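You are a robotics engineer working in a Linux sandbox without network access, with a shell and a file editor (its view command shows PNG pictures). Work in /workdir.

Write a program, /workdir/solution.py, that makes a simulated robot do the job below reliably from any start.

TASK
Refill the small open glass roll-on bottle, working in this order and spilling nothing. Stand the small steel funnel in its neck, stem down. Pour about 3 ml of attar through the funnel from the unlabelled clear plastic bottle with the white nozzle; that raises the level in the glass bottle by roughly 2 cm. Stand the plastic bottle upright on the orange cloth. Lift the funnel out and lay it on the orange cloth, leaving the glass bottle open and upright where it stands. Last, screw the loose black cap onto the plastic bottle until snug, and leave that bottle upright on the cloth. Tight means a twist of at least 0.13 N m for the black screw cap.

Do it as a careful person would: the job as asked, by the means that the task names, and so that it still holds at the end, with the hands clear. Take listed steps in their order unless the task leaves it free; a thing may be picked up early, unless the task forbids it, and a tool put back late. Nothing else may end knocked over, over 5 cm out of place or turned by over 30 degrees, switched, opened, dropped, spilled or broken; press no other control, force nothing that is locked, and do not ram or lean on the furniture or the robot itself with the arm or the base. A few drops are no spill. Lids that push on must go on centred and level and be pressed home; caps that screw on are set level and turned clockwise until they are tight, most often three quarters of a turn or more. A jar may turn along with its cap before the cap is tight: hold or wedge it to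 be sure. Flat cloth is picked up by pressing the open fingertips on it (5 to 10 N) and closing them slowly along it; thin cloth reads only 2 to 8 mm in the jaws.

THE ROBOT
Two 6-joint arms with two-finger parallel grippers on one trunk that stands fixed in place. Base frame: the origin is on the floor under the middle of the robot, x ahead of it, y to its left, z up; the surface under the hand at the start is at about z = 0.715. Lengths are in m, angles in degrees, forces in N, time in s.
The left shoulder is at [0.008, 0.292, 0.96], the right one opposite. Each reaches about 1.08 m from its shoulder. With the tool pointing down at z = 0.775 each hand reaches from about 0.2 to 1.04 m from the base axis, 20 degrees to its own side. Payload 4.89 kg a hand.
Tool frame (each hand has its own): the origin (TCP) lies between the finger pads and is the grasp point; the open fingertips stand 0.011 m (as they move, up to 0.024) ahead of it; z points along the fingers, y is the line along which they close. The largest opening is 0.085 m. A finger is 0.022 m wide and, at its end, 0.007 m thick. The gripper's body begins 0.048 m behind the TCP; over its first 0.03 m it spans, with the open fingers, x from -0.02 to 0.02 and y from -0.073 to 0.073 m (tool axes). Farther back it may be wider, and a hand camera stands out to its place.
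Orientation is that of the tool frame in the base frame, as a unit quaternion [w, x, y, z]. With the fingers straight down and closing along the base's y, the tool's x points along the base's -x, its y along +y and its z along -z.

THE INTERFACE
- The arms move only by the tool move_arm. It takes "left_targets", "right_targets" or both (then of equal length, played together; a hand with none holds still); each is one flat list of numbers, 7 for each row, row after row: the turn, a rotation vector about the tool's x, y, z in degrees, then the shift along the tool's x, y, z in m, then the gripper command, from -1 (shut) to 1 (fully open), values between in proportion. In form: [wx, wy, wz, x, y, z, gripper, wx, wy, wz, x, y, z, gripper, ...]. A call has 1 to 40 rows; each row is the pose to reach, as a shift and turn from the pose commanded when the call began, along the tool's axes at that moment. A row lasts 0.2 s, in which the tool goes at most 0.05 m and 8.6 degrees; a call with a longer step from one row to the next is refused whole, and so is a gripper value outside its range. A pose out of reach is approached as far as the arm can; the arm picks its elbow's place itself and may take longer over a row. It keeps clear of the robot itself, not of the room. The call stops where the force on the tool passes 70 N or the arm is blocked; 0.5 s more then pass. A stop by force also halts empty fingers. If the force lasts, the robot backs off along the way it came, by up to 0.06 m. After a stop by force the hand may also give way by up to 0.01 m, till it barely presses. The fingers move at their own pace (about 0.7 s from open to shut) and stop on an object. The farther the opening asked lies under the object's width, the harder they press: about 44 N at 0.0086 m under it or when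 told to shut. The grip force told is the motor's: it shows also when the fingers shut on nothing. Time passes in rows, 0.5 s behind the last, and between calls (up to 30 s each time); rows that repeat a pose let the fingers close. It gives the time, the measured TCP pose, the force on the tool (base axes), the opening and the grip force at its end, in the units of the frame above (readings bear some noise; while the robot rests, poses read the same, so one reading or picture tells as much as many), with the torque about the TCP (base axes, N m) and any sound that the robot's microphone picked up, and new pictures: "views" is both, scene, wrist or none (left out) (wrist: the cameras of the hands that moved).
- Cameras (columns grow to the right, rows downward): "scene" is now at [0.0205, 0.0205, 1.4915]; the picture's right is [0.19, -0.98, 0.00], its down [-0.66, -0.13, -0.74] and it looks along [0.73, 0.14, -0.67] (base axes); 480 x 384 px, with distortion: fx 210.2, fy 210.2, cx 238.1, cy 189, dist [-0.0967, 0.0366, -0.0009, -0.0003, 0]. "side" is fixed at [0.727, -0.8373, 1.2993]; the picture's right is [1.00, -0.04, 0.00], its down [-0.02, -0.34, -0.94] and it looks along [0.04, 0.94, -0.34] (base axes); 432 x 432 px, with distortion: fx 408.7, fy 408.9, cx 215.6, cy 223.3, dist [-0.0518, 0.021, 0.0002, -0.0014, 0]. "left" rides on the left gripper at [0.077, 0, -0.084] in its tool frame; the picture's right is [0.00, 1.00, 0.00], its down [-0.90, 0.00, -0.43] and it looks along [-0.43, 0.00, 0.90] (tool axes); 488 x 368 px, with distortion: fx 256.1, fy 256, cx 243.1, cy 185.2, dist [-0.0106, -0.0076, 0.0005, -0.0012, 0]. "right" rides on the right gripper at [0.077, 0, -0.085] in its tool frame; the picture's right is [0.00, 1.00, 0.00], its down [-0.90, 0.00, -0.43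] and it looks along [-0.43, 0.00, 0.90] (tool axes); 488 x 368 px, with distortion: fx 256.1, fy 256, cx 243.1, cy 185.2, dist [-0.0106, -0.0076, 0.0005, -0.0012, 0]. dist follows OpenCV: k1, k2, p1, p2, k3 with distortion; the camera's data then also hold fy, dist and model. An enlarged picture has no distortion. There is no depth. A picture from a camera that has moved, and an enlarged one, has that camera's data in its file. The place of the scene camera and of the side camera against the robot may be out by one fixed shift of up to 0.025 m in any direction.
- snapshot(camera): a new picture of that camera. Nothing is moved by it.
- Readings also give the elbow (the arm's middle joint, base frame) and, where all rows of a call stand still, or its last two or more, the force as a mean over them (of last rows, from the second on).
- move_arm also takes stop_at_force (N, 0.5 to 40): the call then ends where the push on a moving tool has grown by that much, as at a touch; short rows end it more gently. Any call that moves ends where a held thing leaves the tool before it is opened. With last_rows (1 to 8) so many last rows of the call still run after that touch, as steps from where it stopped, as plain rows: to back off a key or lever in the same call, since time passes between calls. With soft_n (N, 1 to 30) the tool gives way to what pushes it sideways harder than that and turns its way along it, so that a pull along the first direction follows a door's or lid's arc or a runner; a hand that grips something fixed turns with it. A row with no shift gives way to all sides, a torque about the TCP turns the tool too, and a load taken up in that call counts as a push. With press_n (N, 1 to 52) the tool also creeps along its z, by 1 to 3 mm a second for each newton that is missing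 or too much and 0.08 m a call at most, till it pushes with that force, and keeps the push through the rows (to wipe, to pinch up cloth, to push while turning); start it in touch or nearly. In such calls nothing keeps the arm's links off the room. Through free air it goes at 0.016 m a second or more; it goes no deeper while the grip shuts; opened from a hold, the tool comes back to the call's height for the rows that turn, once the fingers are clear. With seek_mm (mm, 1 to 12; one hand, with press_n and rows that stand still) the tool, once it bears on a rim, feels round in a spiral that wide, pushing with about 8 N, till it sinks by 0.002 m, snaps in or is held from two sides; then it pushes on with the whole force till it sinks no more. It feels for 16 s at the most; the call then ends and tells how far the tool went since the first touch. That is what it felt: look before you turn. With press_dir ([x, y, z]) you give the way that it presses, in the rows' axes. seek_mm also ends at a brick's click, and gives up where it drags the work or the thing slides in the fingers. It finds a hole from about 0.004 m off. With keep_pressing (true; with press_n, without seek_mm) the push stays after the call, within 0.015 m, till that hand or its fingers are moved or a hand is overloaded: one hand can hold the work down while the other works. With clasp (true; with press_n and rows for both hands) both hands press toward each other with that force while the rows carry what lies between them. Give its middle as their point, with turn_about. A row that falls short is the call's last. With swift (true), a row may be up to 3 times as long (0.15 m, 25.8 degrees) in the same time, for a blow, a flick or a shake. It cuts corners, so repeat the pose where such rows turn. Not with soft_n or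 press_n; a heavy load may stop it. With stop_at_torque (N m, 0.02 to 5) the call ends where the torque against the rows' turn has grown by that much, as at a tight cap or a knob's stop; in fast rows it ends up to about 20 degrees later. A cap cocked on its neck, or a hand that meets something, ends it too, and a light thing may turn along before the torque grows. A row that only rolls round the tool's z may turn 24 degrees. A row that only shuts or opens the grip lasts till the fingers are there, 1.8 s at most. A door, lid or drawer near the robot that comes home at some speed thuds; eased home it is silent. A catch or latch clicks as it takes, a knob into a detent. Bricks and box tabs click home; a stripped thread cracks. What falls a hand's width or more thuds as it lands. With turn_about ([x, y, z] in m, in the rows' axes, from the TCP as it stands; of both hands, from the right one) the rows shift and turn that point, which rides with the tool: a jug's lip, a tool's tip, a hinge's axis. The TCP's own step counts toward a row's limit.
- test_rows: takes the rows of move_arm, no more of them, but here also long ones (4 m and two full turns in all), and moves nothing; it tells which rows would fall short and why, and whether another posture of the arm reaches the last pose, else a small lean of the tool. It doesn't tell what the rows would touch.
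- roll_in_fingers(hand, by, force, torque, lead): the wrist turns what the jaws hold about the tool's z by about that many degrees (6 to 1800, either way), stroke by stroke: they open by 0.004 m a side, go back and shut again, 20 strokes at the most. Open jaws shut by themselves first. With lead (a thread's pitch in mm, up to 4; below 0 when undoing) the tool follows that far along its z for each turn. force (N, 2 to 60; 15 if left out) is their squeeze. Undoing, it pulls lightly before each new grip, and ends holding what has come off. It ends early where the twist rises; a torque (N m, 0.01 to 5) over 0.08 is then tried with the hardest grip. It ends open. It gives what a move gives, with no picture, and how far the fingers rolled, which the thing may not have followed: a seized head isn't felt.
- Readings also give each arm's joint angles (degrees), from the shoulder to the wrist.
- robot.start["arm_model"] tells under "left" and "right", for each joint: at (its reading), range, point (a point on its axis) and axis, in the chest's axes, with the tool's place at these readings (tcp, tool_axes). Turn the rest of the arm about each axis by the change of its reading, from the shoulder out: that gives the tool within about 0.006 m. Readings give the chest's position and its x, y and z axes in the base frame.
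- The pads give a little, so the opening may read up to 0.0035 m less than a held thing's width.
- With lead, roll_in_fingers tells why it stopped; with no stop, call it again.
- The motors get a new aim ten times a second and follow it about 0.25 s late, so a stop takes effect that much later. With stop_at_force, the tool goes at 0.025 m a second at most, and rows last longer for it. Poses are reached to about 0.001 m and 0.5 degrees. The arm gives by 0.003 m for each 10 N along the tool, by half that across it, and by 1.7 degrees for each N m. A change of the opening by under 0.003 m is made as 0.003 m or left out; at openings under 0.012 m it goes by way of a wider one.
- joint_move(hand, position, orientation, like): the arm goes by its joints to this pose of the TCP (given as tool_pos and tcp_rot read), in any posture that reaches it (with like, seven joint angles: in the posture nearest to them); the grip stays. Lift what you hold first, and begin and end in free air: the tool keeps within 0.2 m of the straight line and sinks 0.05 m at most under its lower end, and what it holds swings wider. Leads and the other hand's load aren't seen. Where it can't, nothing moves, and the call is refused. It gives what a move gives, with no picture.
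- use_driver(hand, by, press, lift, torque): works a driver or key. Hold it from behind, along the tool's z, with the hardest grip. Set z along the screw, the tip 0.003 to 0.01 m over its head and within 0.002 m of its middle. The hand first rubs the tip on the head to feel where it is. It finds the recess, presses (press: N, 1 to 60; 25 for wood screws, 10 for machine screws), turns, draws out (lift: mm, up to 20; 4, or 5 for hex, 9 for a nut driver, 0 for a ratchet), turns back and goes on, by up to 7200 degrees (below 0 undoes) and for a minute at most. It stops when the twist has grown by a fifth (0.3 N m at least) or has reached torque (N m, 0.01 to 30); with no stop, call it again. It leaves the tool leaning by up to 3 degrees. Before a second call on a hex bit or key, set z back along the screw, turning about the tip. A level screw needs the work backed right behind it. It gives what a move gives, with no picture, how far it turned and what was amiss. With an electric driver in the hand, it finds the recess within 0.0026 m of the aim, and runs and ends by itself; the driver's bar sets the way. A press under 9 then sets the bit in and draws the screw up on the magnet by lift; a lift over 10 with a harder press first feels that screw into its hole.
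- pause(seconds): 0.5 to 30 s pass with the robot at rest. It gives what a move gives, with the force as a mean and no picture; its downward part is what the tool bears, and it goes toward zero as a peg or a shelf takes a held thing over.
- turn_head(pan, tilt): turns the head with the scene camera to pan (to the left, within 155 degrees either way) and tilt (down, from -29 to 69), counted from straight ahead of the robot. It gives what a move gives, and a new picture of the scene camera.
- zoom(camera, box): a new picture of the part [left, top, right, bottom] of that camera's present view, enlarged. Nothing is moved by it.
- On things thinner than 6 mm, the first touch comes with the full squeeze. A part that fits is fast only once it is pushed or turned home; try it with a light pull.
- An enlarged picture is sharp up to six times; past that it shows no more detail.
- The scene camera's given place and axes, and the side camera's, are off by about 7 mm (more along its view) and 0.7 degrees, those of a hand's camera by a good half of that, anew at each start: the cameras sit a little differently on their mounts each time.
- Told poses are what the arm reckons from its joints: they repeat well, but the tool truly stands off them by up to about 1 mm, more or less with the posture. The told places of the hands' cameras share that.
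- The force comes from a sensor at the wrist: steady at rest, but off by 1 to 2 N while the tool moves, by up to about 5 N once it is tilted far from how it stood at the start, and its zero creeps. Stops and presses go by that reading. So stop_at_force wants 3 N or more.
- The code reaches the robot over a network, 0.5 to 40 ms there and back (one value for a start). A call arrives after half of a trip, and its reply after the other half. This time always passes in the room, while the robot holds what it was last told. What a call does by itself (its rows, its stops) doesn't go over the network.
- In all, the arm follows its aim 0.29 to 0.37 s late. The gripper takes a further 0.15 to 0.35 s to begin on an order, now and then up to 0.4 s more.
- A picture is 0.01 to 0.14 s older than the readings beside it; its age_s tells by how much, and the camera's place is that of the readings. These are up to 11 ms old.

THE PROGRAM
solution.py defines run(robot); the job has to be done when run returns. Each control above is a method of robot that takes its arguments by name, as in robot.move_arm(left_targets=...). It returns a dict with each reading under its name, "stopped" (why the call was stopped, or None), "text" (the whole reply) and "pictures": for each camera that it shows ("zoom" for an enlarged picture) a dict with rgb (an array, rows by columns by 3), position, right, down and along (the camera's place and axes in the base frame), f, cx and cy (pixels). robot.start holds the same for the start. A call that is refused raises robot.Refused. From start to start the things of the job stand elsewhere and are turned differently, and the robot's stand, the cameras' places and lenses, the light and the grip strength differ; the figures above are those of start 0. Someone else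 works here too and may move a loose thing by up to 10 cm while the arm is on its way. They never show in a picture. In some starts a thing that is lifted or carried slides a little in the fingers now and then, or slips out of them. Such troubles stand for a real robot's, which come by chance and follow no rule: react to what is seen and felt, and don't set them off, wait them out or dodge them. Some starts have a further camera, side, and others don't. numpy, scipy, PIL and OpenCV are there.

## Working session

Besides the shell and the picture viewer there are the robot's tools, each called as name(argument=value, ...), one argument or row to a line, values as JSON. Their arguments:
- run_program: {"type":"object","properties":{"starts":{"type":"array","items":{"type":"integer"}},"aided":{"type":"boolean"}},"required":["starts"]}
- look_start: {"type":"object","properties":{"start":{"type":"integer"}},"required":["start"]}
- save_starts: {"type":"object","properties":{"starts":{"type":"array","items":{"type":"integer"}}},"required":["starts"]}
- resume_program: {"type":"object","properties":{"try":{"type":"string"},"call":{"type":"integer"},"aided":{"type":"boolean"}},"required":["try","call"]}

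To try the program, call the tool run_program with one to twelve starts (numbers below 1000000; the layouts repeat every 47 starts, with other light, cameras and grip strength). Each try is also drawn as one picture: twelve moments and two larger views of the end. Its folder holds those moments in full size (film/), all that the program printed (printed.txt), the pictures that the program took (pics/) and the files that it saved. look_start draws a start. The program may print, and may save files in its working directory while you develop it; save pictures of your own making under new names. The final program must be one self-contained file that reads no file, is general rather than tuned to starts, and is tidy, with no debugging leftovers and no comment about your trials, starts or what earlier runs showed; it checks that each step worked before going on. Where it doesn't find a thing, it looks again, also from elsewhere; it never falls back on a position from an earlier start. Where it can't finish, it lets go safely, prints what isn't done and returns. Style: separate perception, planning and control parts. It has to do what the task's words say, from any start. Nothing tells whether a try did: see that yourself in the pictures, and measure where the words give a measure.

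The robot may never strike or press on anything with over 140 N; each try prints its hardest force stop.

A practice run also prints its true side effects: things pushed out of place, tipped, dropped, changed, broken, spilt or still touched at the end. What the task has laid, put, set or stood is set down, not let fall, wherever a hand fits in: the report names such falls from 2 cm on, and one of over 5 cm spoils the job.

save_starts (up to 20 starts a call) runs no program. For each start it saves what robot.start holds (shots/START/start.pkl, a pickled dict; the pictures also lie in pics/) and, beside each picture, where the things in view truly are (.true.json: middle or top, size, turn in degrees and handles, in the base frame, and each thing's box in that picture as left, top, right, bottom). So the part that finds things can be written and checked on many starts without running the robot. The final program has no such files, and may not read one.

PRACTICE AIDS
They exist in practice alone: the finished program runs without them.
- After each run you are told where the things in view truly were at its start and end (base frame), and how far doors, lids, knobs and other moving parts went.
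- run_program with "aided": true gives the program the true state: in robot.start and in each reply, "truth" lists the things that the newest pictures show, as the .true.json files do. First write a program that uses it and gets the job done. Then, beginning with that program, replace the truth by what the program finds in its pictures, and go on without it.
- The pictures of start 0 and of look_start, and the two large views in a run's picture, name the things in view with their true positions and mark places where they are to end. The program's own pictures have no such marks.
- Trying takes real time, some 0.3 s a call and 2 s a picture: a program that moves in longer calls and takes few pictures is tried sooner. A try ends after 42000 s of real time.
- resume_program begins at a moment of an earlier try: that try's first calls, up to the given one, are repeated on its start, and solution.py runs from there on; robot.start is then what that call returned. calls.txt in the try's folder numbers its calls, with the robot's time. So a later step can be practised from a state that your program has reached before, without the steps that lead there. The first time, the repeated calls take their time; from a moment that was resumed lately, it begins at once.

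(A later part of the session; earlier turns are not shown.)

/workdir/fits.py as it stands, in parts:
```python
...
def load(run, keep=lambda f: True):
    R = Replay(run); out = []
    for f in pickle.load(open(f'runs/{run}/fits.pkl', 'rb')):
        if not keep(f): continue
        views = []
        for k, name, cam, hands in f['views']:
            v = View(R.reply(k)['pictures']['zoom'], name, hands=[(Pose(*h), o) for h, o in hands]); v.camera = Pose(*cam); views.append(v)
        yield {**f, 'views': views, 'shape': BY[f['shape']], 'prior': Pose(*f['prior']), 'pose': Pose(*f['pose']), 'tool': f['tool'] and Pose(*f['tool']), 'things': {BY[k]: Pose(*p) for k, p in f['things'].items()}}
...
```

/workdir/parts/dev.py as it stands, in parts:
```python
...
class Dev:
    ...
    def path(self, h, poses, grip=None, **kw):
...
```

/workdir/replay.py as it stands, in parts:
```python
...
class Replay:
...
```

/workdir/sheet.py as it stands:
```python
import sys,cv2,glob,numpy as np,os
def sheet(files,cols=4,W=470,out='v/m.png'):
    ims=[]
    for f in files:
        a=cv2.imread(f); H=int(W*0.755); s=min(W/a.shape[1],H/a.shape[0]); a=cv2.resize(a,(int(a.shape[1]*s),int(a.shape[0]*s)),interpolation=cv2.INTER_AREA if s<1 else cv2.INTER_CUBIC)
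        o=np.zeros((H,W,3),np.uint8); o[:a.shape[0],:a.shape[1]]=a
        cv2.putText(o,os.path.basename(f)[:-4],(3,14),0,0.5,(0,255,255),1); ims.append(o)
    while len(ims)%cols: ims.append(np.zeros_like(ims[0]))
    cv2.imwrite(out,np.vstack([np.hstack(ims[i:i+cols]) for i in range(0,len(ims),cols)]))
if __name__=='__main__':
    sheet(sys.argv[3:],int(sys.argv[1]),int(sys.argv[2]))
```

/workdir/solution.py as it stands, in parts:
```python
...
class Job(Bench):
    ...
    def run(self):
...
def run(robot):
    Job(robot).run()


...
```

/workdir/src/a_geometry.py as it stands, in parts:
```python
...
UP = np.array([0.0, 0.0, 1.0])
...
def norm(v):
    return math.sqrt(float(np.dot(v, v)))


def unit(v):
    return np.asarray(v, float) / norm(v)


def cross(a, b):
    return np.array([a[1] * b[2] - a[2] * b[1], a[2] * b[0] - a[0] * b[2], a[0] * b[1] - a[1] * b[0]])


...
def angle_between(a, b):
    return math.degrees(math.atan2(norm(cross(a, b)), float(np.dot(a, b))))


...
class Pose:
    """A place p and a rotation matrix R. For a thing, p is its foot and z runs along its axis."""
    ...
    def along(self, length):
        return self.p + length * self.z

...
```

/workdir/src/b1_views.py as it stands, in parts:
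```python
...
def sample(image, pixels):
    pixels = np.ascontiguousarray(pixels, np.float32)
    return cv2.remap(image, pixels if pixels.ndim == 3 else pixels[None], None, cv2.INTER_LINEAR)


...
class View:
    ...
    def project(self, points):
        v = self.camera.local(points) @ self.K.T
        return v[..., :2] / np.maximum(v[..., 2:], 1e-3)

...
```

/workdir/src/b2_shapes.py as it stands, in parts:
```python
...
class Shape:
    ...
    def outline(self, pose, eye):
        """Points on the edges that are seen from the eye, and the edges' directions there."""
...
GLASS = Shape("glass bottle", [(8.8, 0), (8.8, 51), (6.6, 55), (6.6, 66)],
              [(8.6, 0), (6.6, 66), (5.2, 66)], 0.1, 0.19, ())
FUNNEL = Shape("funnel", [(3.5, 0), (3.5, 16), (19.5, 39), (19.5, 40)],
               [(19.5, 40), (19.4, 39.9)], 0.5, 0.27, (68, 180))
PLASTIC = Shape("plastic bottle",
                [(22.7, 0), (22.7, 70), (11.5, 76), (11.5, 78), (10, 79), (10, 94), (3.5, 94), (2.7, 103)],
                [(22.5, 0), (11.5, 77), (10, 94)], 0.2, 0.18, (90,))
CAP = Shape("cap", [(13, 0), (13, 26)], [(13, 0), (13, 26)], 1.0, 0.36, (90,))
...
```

View /workdir/v/m1.png

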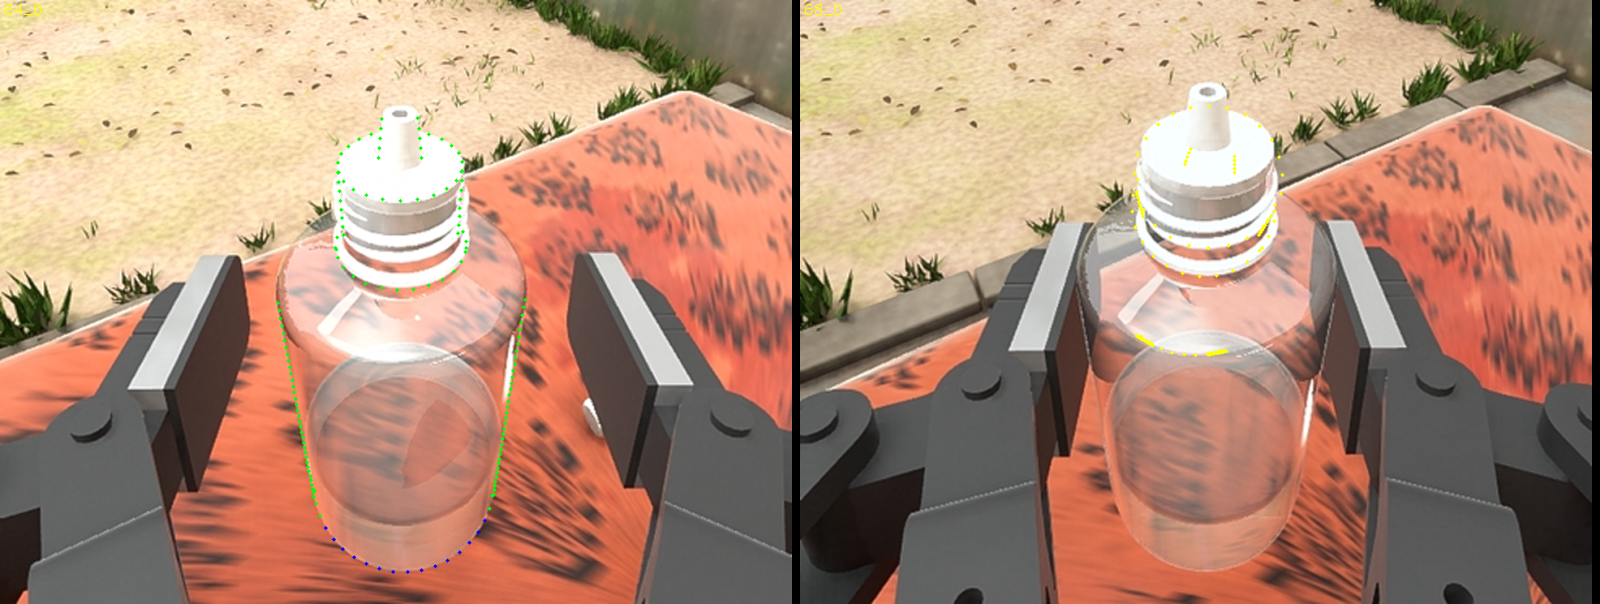

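View /workdir/v/m.png

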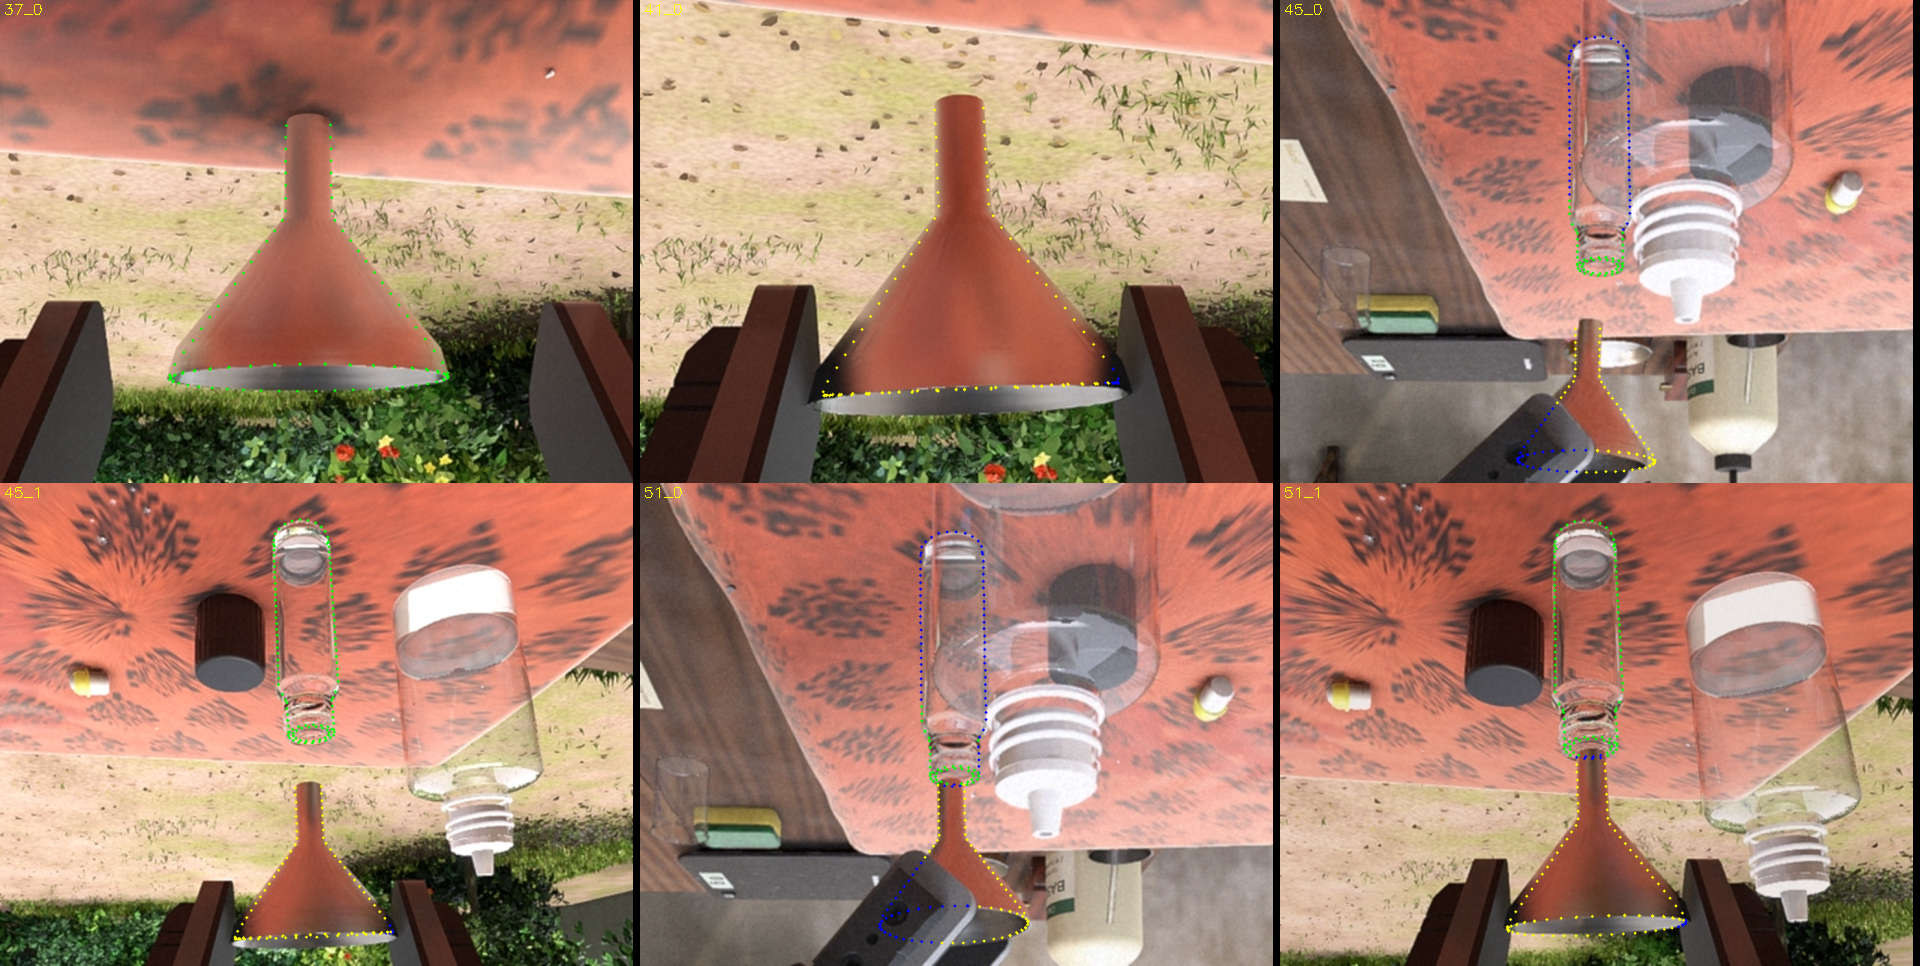

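```bash
cd /workdir && cat > /tmp/mem.py <<'E'
import sys,resource,time
sys.path.insert(0,'/workdir')
from replay import Replay
import solution
t=time.time()
solution.run(Replay(sys.argv[1],stop=32))
print('rss MB',resource.getrusage(resource.RUSAGE_SELF).ru_maxrss/1024,'wall',time.time()-t,'cpu',time.process_time())
E
python /tmp/mem.py 022_start2; OMP_NUM_THREADS=1 OPENBLAS_NUM_THREADS=1 python /tmp/mem.py 022_start2; grep -h TRUTH runs/022*/log.txt | head -20; python - <<'E'
import pickle
s,c=pickle.load(open('/workdir/runs/022_start3/rec.pkl','rb'))
for k in (33,60,155):
  for t in c[k-1][2]['truth']:
    if any(w in t['name'] for w in ('funnel','roll-on bottle','plain plastic','black screw')): print(k,t)
print(c[32][2]['pictures']['zoom'].keys(), c[32][2]['pictures']['zoom']['f'])
E
python -c "
import cv2; print(cv2.imread('/workdir/runs/022_start0/pics/007_zoom.png').shape)"
```

```text
CRASH stop and self.n >= self.stop): raise EOFError(f'ended at {self.n}')
                                                                         ^^^^^^^^^^^^^^^^^^^^^^^^^^^^^^^^^^^^
EOFError: ended at 32

32 | calls | 21 | pics | 50s | cpu 35
rss MB 856.3984375 wall 20.803772449493408 cpu 35.202606523
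CRASH stop and self.n >= self.stop): raise EOFError(f'ended at {self.n}')
                                                                         ^^^^^^^^^^^^^^^^^^^^^^^^^^^^^^^^^^^^
EOFError: ended at 32

32 | calls | 21 | pics | 50s | cpu 24
rss MB 856.3046875 wall 22.05813503265381 cpu 23.867256232
122 264s TRUTH small steel funnel [0.852, 0.024, 0.914] -> [0.856, -0.051, 0.86] 76
122 264s TRUTH roll-on bottle [0.852, 0.024, 0.878] -> [0.849, -0.014, 0.856] 87
33 {'name': 'small steel funnel', 'centre': [0.848, -0.087, 0.865], 'size': [0.041, 0.039, 0.04], 'yaw': -16.0, 'tilt': 0, 'foot_top_z': [0.845, 0.885]}
33 {'name': 'roll-on bottle', 'centre': [0.901, -0.127, 0.878], 'size': [0.018, 0.018, 0.066], 'yaw': 39.0, 'tilt': 0, 'foot_top_z': [0.845, 0.911]}
33 {'name': 'plain plastic bottle', 'centre': [0.969, 0.043, 0.891], 'size': [0.046, 0.046, 0.092], 'yaw': -104.0, 'tilt': 0, 'foot_top_z': [0.845, 0.937]}
33 {'name': 'black screw cap', 'centre': [0.893, 0.006, 0.858], 'size': [0.026, 0.026, 0.026], 'yaw': -90.0, 'tilt': 0, 'foot_top_z': [0.845, 0.871]}
60 {'name': 'small steel funnel', 'centre': [0.901, -0.127, 0.914], 'size': [0.041, 0.039, 0.04], 'yaw': -20.0, 'tilt': 2, 'foot_top_z': [0.893, 0.935]}
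60 {'name': 'roll-on bottle', 'centre': [0.901, -0.127, 0.878], 'size': [0.018, 0.018, 0.066], 'yaw': 39.0, 'tilt': 0, 'foot_top_z': [0.845, 0.911]}
60 {'name': 'plain plastic bottle', 'centre': [0.969, 0.043, 0.891], 'size': [0.046, 0.046, 0.092], 'yaw': -104.0, 'tilt': 0, 'foot_top_z': [0.845, 0.937]}
60 {'name': 'black screw cap', 'centre': [0.893, 0.006, 0.858], 'size': [0.026, 0.026, 0.026], 'yaw': -90.0, 'tilt': 0, 'foot_top_z': [0.845, 0.871]}
60 {'name': 'black screw cap', 'centre': [0.82, 0.33, 0.808], 'size': [0.026, 0.026, 0.026], 'yaw': -87.0, 'tilt': 0, 'foot_top_z': [0.795, 0.821]}
60 {'name': 'black screw cap', 'centre': [0.85, 0.42, 0.808], 'size': [0.026, 0.026, 0.026], 'yaw': -88.0, 'tilt': 0, 'foot_top_z': [0.795, 0.821]}
155 {'name': 'small steel funnel', 'centre': [0.955, 0.062, 0.857], 'size': [0.041, 0.039, 0.04], 'yaw': -180.0, 'tilt': 67, 'foot_top_z': [0.825, 0.888]}
155 {'name': 'roll-on bottle', 'centre': [0.901, -0.127, 0.878], 'size': [0.018, 0.018, 0.066], 'yaw': 39.0, 'tilt': 0, 'foot_top_z': [0.845, 0.911]}
155 {'name': 'plain plastic bottle', 'centre': [0.845, -0.056, 0.891], 'size': [0.046, 0.046, 0.092], 'yaw': -119.0, 'tilt': 0, 'foot_top_z': [0.845, 0.937]}
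155 {'name': 'black screw cap', 'centre': [0.893, 0.006, 0.858], 'size': [0.026, 0.026, 0.026], 'yaw': -90.0, 'tilt': 0, 'foot_top_z': [0.845, 0.871]}
155 {'name': 'black screw cap', 'centre': [0.82, 0.33, 0.808], 'size': [0.026, 0.026, 0.026], 'yaw': -87.0, 'tilt': 0, 'foot_top_z': [0.795, 0.821]}
155 {'name': 'black screw cap', 'centre': [0.85, 0.42, 0.808], 'size': [0.026, 0.026, 0.026], 'yaw': -88.0, 'tilt': 0, 'foot_top_z': [0.795, 0.821]}
155 {'name': 'black screw cap', 'centre': [0.82, 0.51, 0.808], 'size': [0.026, 0.026, 0.026], 'yaw': -90.0, 'tilt': 0, 'foot_top_z': [0.795, 0.821]}
dict_keys(['position', 'right', 'down', 'along', 'f', 'cx', 'cy', 'age_s']) 807.9
(372, 488, 3)
```

```bash
cd /workdir
cat > rectify.py <<'E'
"""python rectify.py SHAPE run:call ... : picture on the plane through the thing's axis facing the camera, mm grid."""
from fits import *
from sheet import sheet
shape = {'f': FUNNEL, 'g': GLASS, 'p': PLASTIC, 'c': CAP}[sys.argv[1]]; fs = []
for a in sys.argv[2:]:
    run, n, *k = a.split(':'); k = int(k[0]) if k else 0
    S = pickle.load(open(f'runs/{run}/states.pkl', 'rb')); st = S[min(x for x in S if S[x]['planner'][2])]
    pose = Pose(st['planner'][2][shape.name][0])
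    f = next(load(run, lambda f: f['n'] == int(n))); v = f['views'][k]
    u = unit(cross(UP, pose.p - v.camera.p)); s = 0.0001 if shape in (FUNNEL, CAP) else 0.00015
    xs = np.arange(-shape.radius - .005, shape.radius + .005, s); hs = np.arange(shape.height + .01, -.01, -s)
    P = pose.p + xs[None, :, None] * u + hs[:, None, None] * UP
    im = np.ascontiguousarray(sample(v.rgb, v.project(P))[..., ::-1].clip(0, 255).astype(np.uint8))
    for h in range(0, int(shape.height * 1000) + 6, 5):
        y = int(round((hs[0] - h / 1000) / s)); cv2.line(im, (0, y), (25, y), (0, 255, 0)); cv2.putText(im, str(h), (27, y + 4), 0, .4, (0, 255, 0))
    pts, _ = shape.outline(pose, v.camera.p); d = pts - v.camera.p; nrm = cross(u, UP); q = v.camera.p + d * (((pose.p - v.camera.p) @ nrm) / (d @ nrm))[:, None] - pose.p
    for x, h in zip(q @ u, q[:, 2]): cv2.circle(im, (int(round((x - xs[0]) / s)), int(round((hs[0] - h) / s))), 1, (255, 255, 0), -1)
    fs.append(f'v/r{len(fs)}.png'); cv2.imwrite(fs[-1], im)
    print(a, 'dist %.0f elev %.0f' % (1000 * norm(pose.along(shape.height / 2) - v.camera.p), 90 - angle_between(v.camera.p - pose.along(shape.height / 2), UP)))
cv2.imwrite('v/m.png', np.hstack([cv2.imread(f) for f in fs]))
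E
python rectify.py f 022_start1:33 022_start1:37 022_start3:35 022_start4:37
```

```text
022_start1:33 dist 175 elev 31
022_start1:37 dist 134 elev 12
022_start3:35 dist 155 elev 25Traceback (most recent call last):
  File "/workdir/rectify.py", line 9, in <module>
    f = next(load(run, lambda f: f['n'] == int(n))); v = f['views'][k]
StopIteration
```

View /workdir/v/m.png

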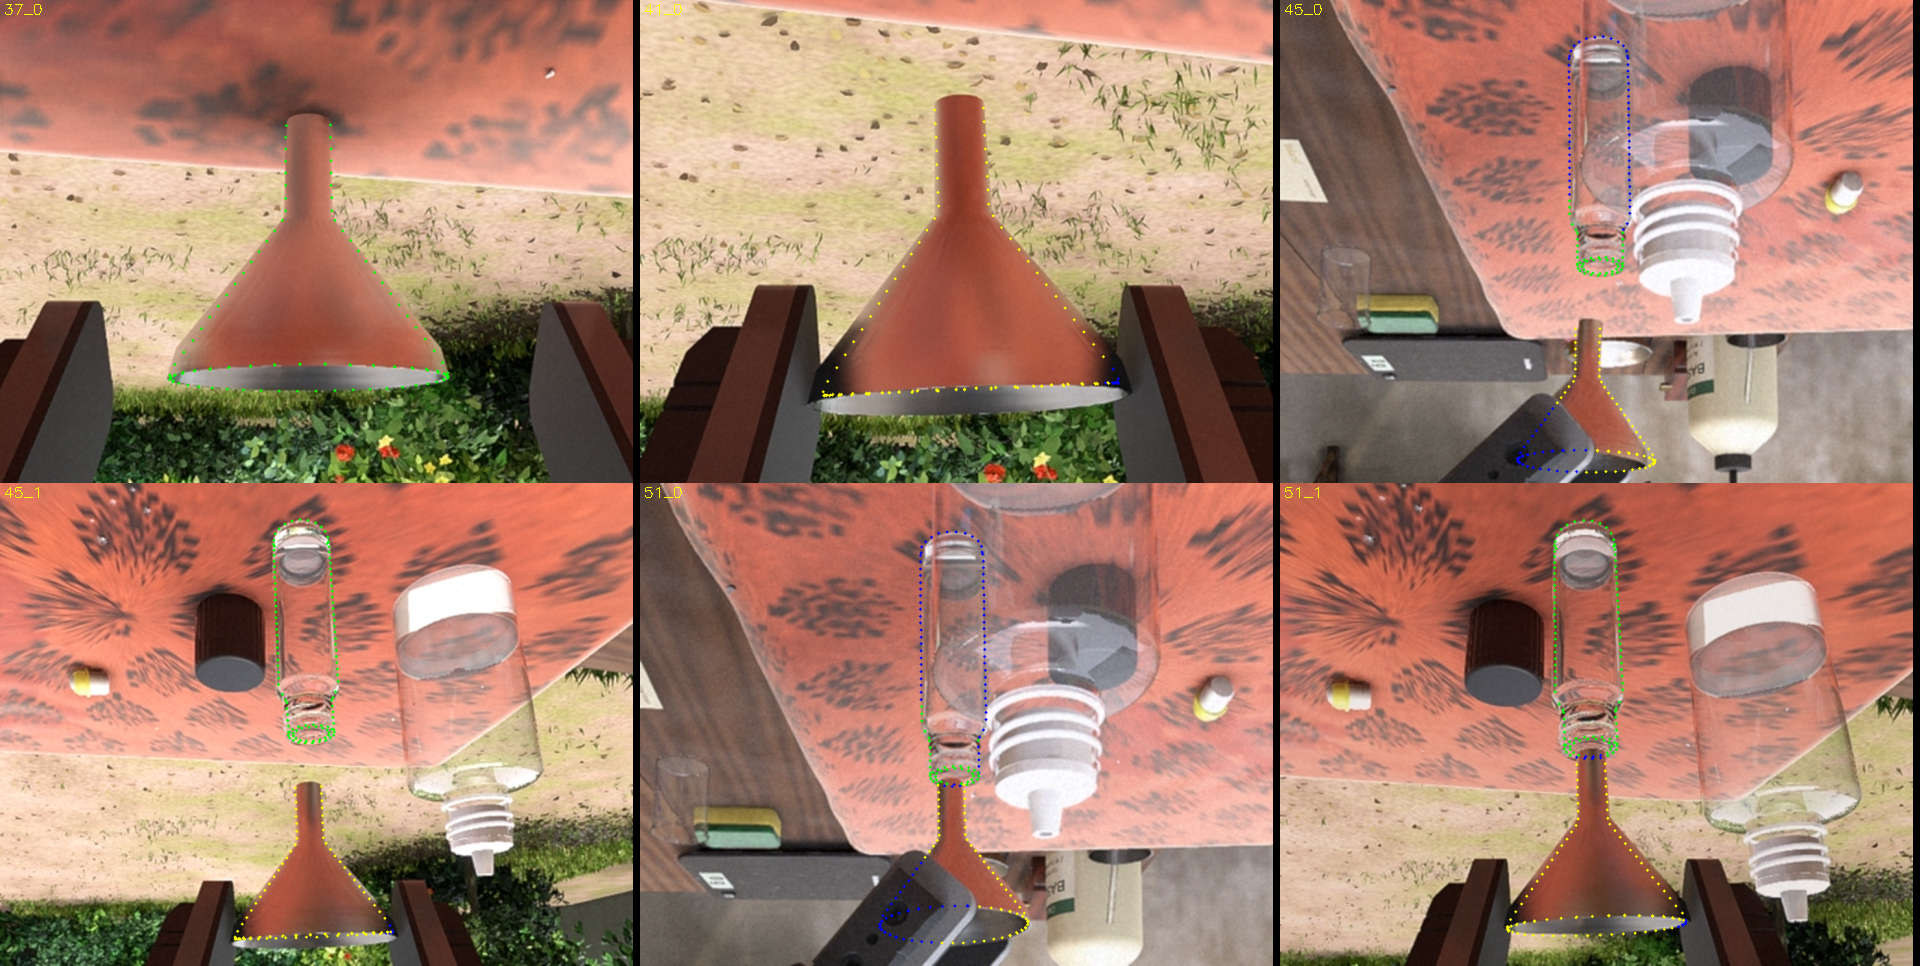

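```bash
cd /workdir && grep -E "rest (funnel|plastic|cap|glass).* [lr]+ " runs/022_start4/log.txt runs/022_start5/log.txt | grep -v "lll\|rrr" | cut -c10-110 | head -50; python rectify.py f 022_start1:33 022_start1:37 022_start3:35 022_start3:37
```

```text
start4/log.txt:34 61s  rest funnel l 0.54 err(-3.3,1.5,1.5) t0.1/0
start4/log.txt:36 63s  rest funnel l 0.39 err(-3.8,1.7,1.1) t0.1/0
start4/log.txt:38 66s  rest funnel l 0.35 err(-4.1,1.4,0.7) t0.1/0
start4/log.txt:47 89s  rest glass bottle lr 0.33 err(-1.3,0.5,-1.0) t0.5/0
start4/log.txt:50 92s  rest glass bottle lr 0.30 err(-1.6,1.1,-1.6) t1.0/0
start4/log.txt:70 159s  rest glass bottle lr 0.30 err(-1.0,-1.2,-0.6) t0.8/0
start4/log.txt:73 162s  rest glass bottle lr 0.28 err(-1.1,-1.1,-0.6) t0.3/0
start4/log.txt:78 175s  rest funnel r 0.37 err(-0.6,-0.0,-1.3) t2.1/2
start4/log.txt:79 175s  rest glass bottle r 0.30 err(-1.2,-1.0,-0.6) t0.1/0
start4/log.txt:86 211s  rest plastic bottle l -0.02 err(-72.7,-158.1,1.2) t2.6/0
start4/log.txt:103 259s  rest plastic bottle l 0.42 err(1.1,1.1,-0.3) t0.3/0
start4/log.txt:105 261s  rest plastic bottle l 0.40 err(1.3,0.9,-0.6) t0.7/0
start4/log.txt:107 263s  rest plastic bottle l 0.36 err(0.6,1.2,0.3) t0.5/0
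start4/log.txt:114 282s  rest glass bottle r 0.19 err(-1.5,1.2,-1.0) t2.9/0
start4/log.txt:117 286s  rest funnel lr 0.57 err(-0.3,0.2,0.4) t2.4/2
start4/log.txt:173 360s  rest plastic bottle l 0.43 err(0.9,1.4,0.5) t0.1/0
start4/log.txt:177 378s  rest funnel r 0.57 err(-4.4,0.0,1.7) t2.1/2
start4/log.txt:179 380s  rest funnel r 0.40 err(-5.8,-0.5,1.6) t2.0/2
start4/log.txt:181 383s  rest funnel r 0.30 err(-5.5,-0.1,0.7) t2.4/2
start5/log.txt:33 50s  rest funnel r 0.41 err(-3.2,-1.3,1.8) t0.4/0
start5/log.txt:35 52s  rest funnel r 0.40 err(-4.4,-2.4,1.7) t0.2/0
start5/log.txt:37 54s  rest funnel r 0.33 err(-4.7,-3.1,1.1) t0.1/0
start5/log.txt:45 72s  rest glass bottle lr 0.19 err(-1.4,1.6,0.9) t0.4/0
start5/log.txt:48 75s  rest glass bottle lr 0.20 err(-1.0,1.5,0.7) t0.5/0
start5/log.txt:53 87s  rest funnel l 0.30 err(-2.2,2.3,1.0) t2.8/3
start5/log.txt:54 87s  rest glass bottle l 0.17 err(-0.7,1.3,0.7) t0.5/0
start5/log.txt:60 114s  rest plastic bottle l 0.43 err(-1.0,-0.1,0.9) t0.3/0
start5/log.txt:62 116s  rest plastic bottle l 0.43 err(0.6,0.0,-1.2) t0.6/0
start5/log.txt:64 119s  rest plastic bottle l 0.37 err(0.2,-0.0,-0.5) t0.8/0
start5/log.txt:72 139s  rest glass bottle r 0.21 err(-0.7,1.1,0.3) t1.1/0
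start5/log.txt:75 143s  rest funnel lr 0.48 err(-2.2,0.4,1.4) t2.2/3
start5/log.txt:127 213s  rest plastic bottle l 0.43 err(-0.1,-0.0,0.4) t0.1/0
start5/log.txt:131 232s  rest funnel r 0.58 err(-4.7,0.1,3.2) t2.6/3
start5/log.txt:133 234s  rest funnel r 0.41 err(-4.4,0.1,2.7) t2.9/3
start5/log.txt:135 236s  rest funnel r 0.33 err(-5.0,0.0,2.2) t2.8/3
022_start1:33 dist 175 elev 31
022_start1:37 dist 134 elev 12
022_start3:35 dist 155 elev 25
022_start3:37 dist 133 elev 13
```

View /workdir/v/m.png

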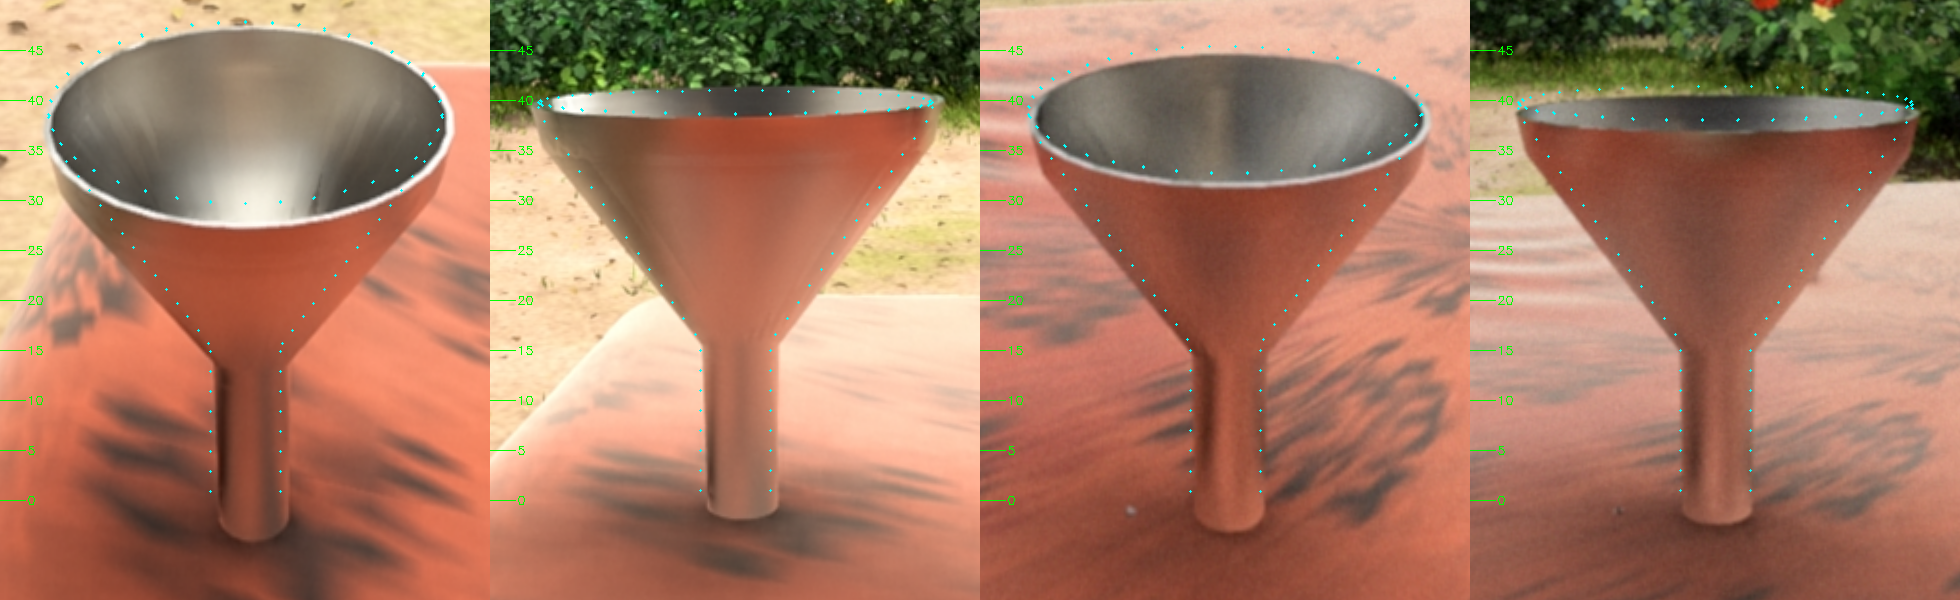

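```bash
cd /workdir && python rectify.py p 022_start1:60 022_start1:64 022_start3:60 022_start2:45:1 022_start2:45:0 && cp v/m.png v/m1.png;  python rectify.py g 022_start1:45:0 022_start1:45:1 022_start3:45:0 022_start3:45:1 022_start3:72 022_start4:47:0 022_start4:47:1 022_start5:45:0 022_start5:45:1 022_start2:45:1&& cp v/m.png v/m2.png; python rectify.py c 022_start3:155 022_start3:157 022_start3:159 022_start2:45:1
```

```text
022_start1:60 dist 193 elev 54
022_start1:64 dist 122 elev 50
022_start3:60 dist 198 elev 54
022_start2:45:1 dist 185 elev 22
022_start2:45:0 dist 202 elev 32
022_start1:45:0 dist 331 elev 21
022_start1:45:1 dist 159 elev 37
022_start3:45:0 dist 331 elev 21
022_start3:45:1 dist 160 elev 38
022_start3:72 dist 196 elev 18
022_start4:47:0 dist 153 elev 41
022_start4:47:1 dist 211 elev 24
022_start5:45:0 dist 330 elev 20
022_start5:45:1 dist 137 elev 33
022_start2:45:1 dist 155 elev 34
022_start3:155 dist 188 elev 52
022_start3:157 dist 155 elev 46
022_start3:159 dist 127 elev 38
022_start2:45:1 dist 197 elev 33
```

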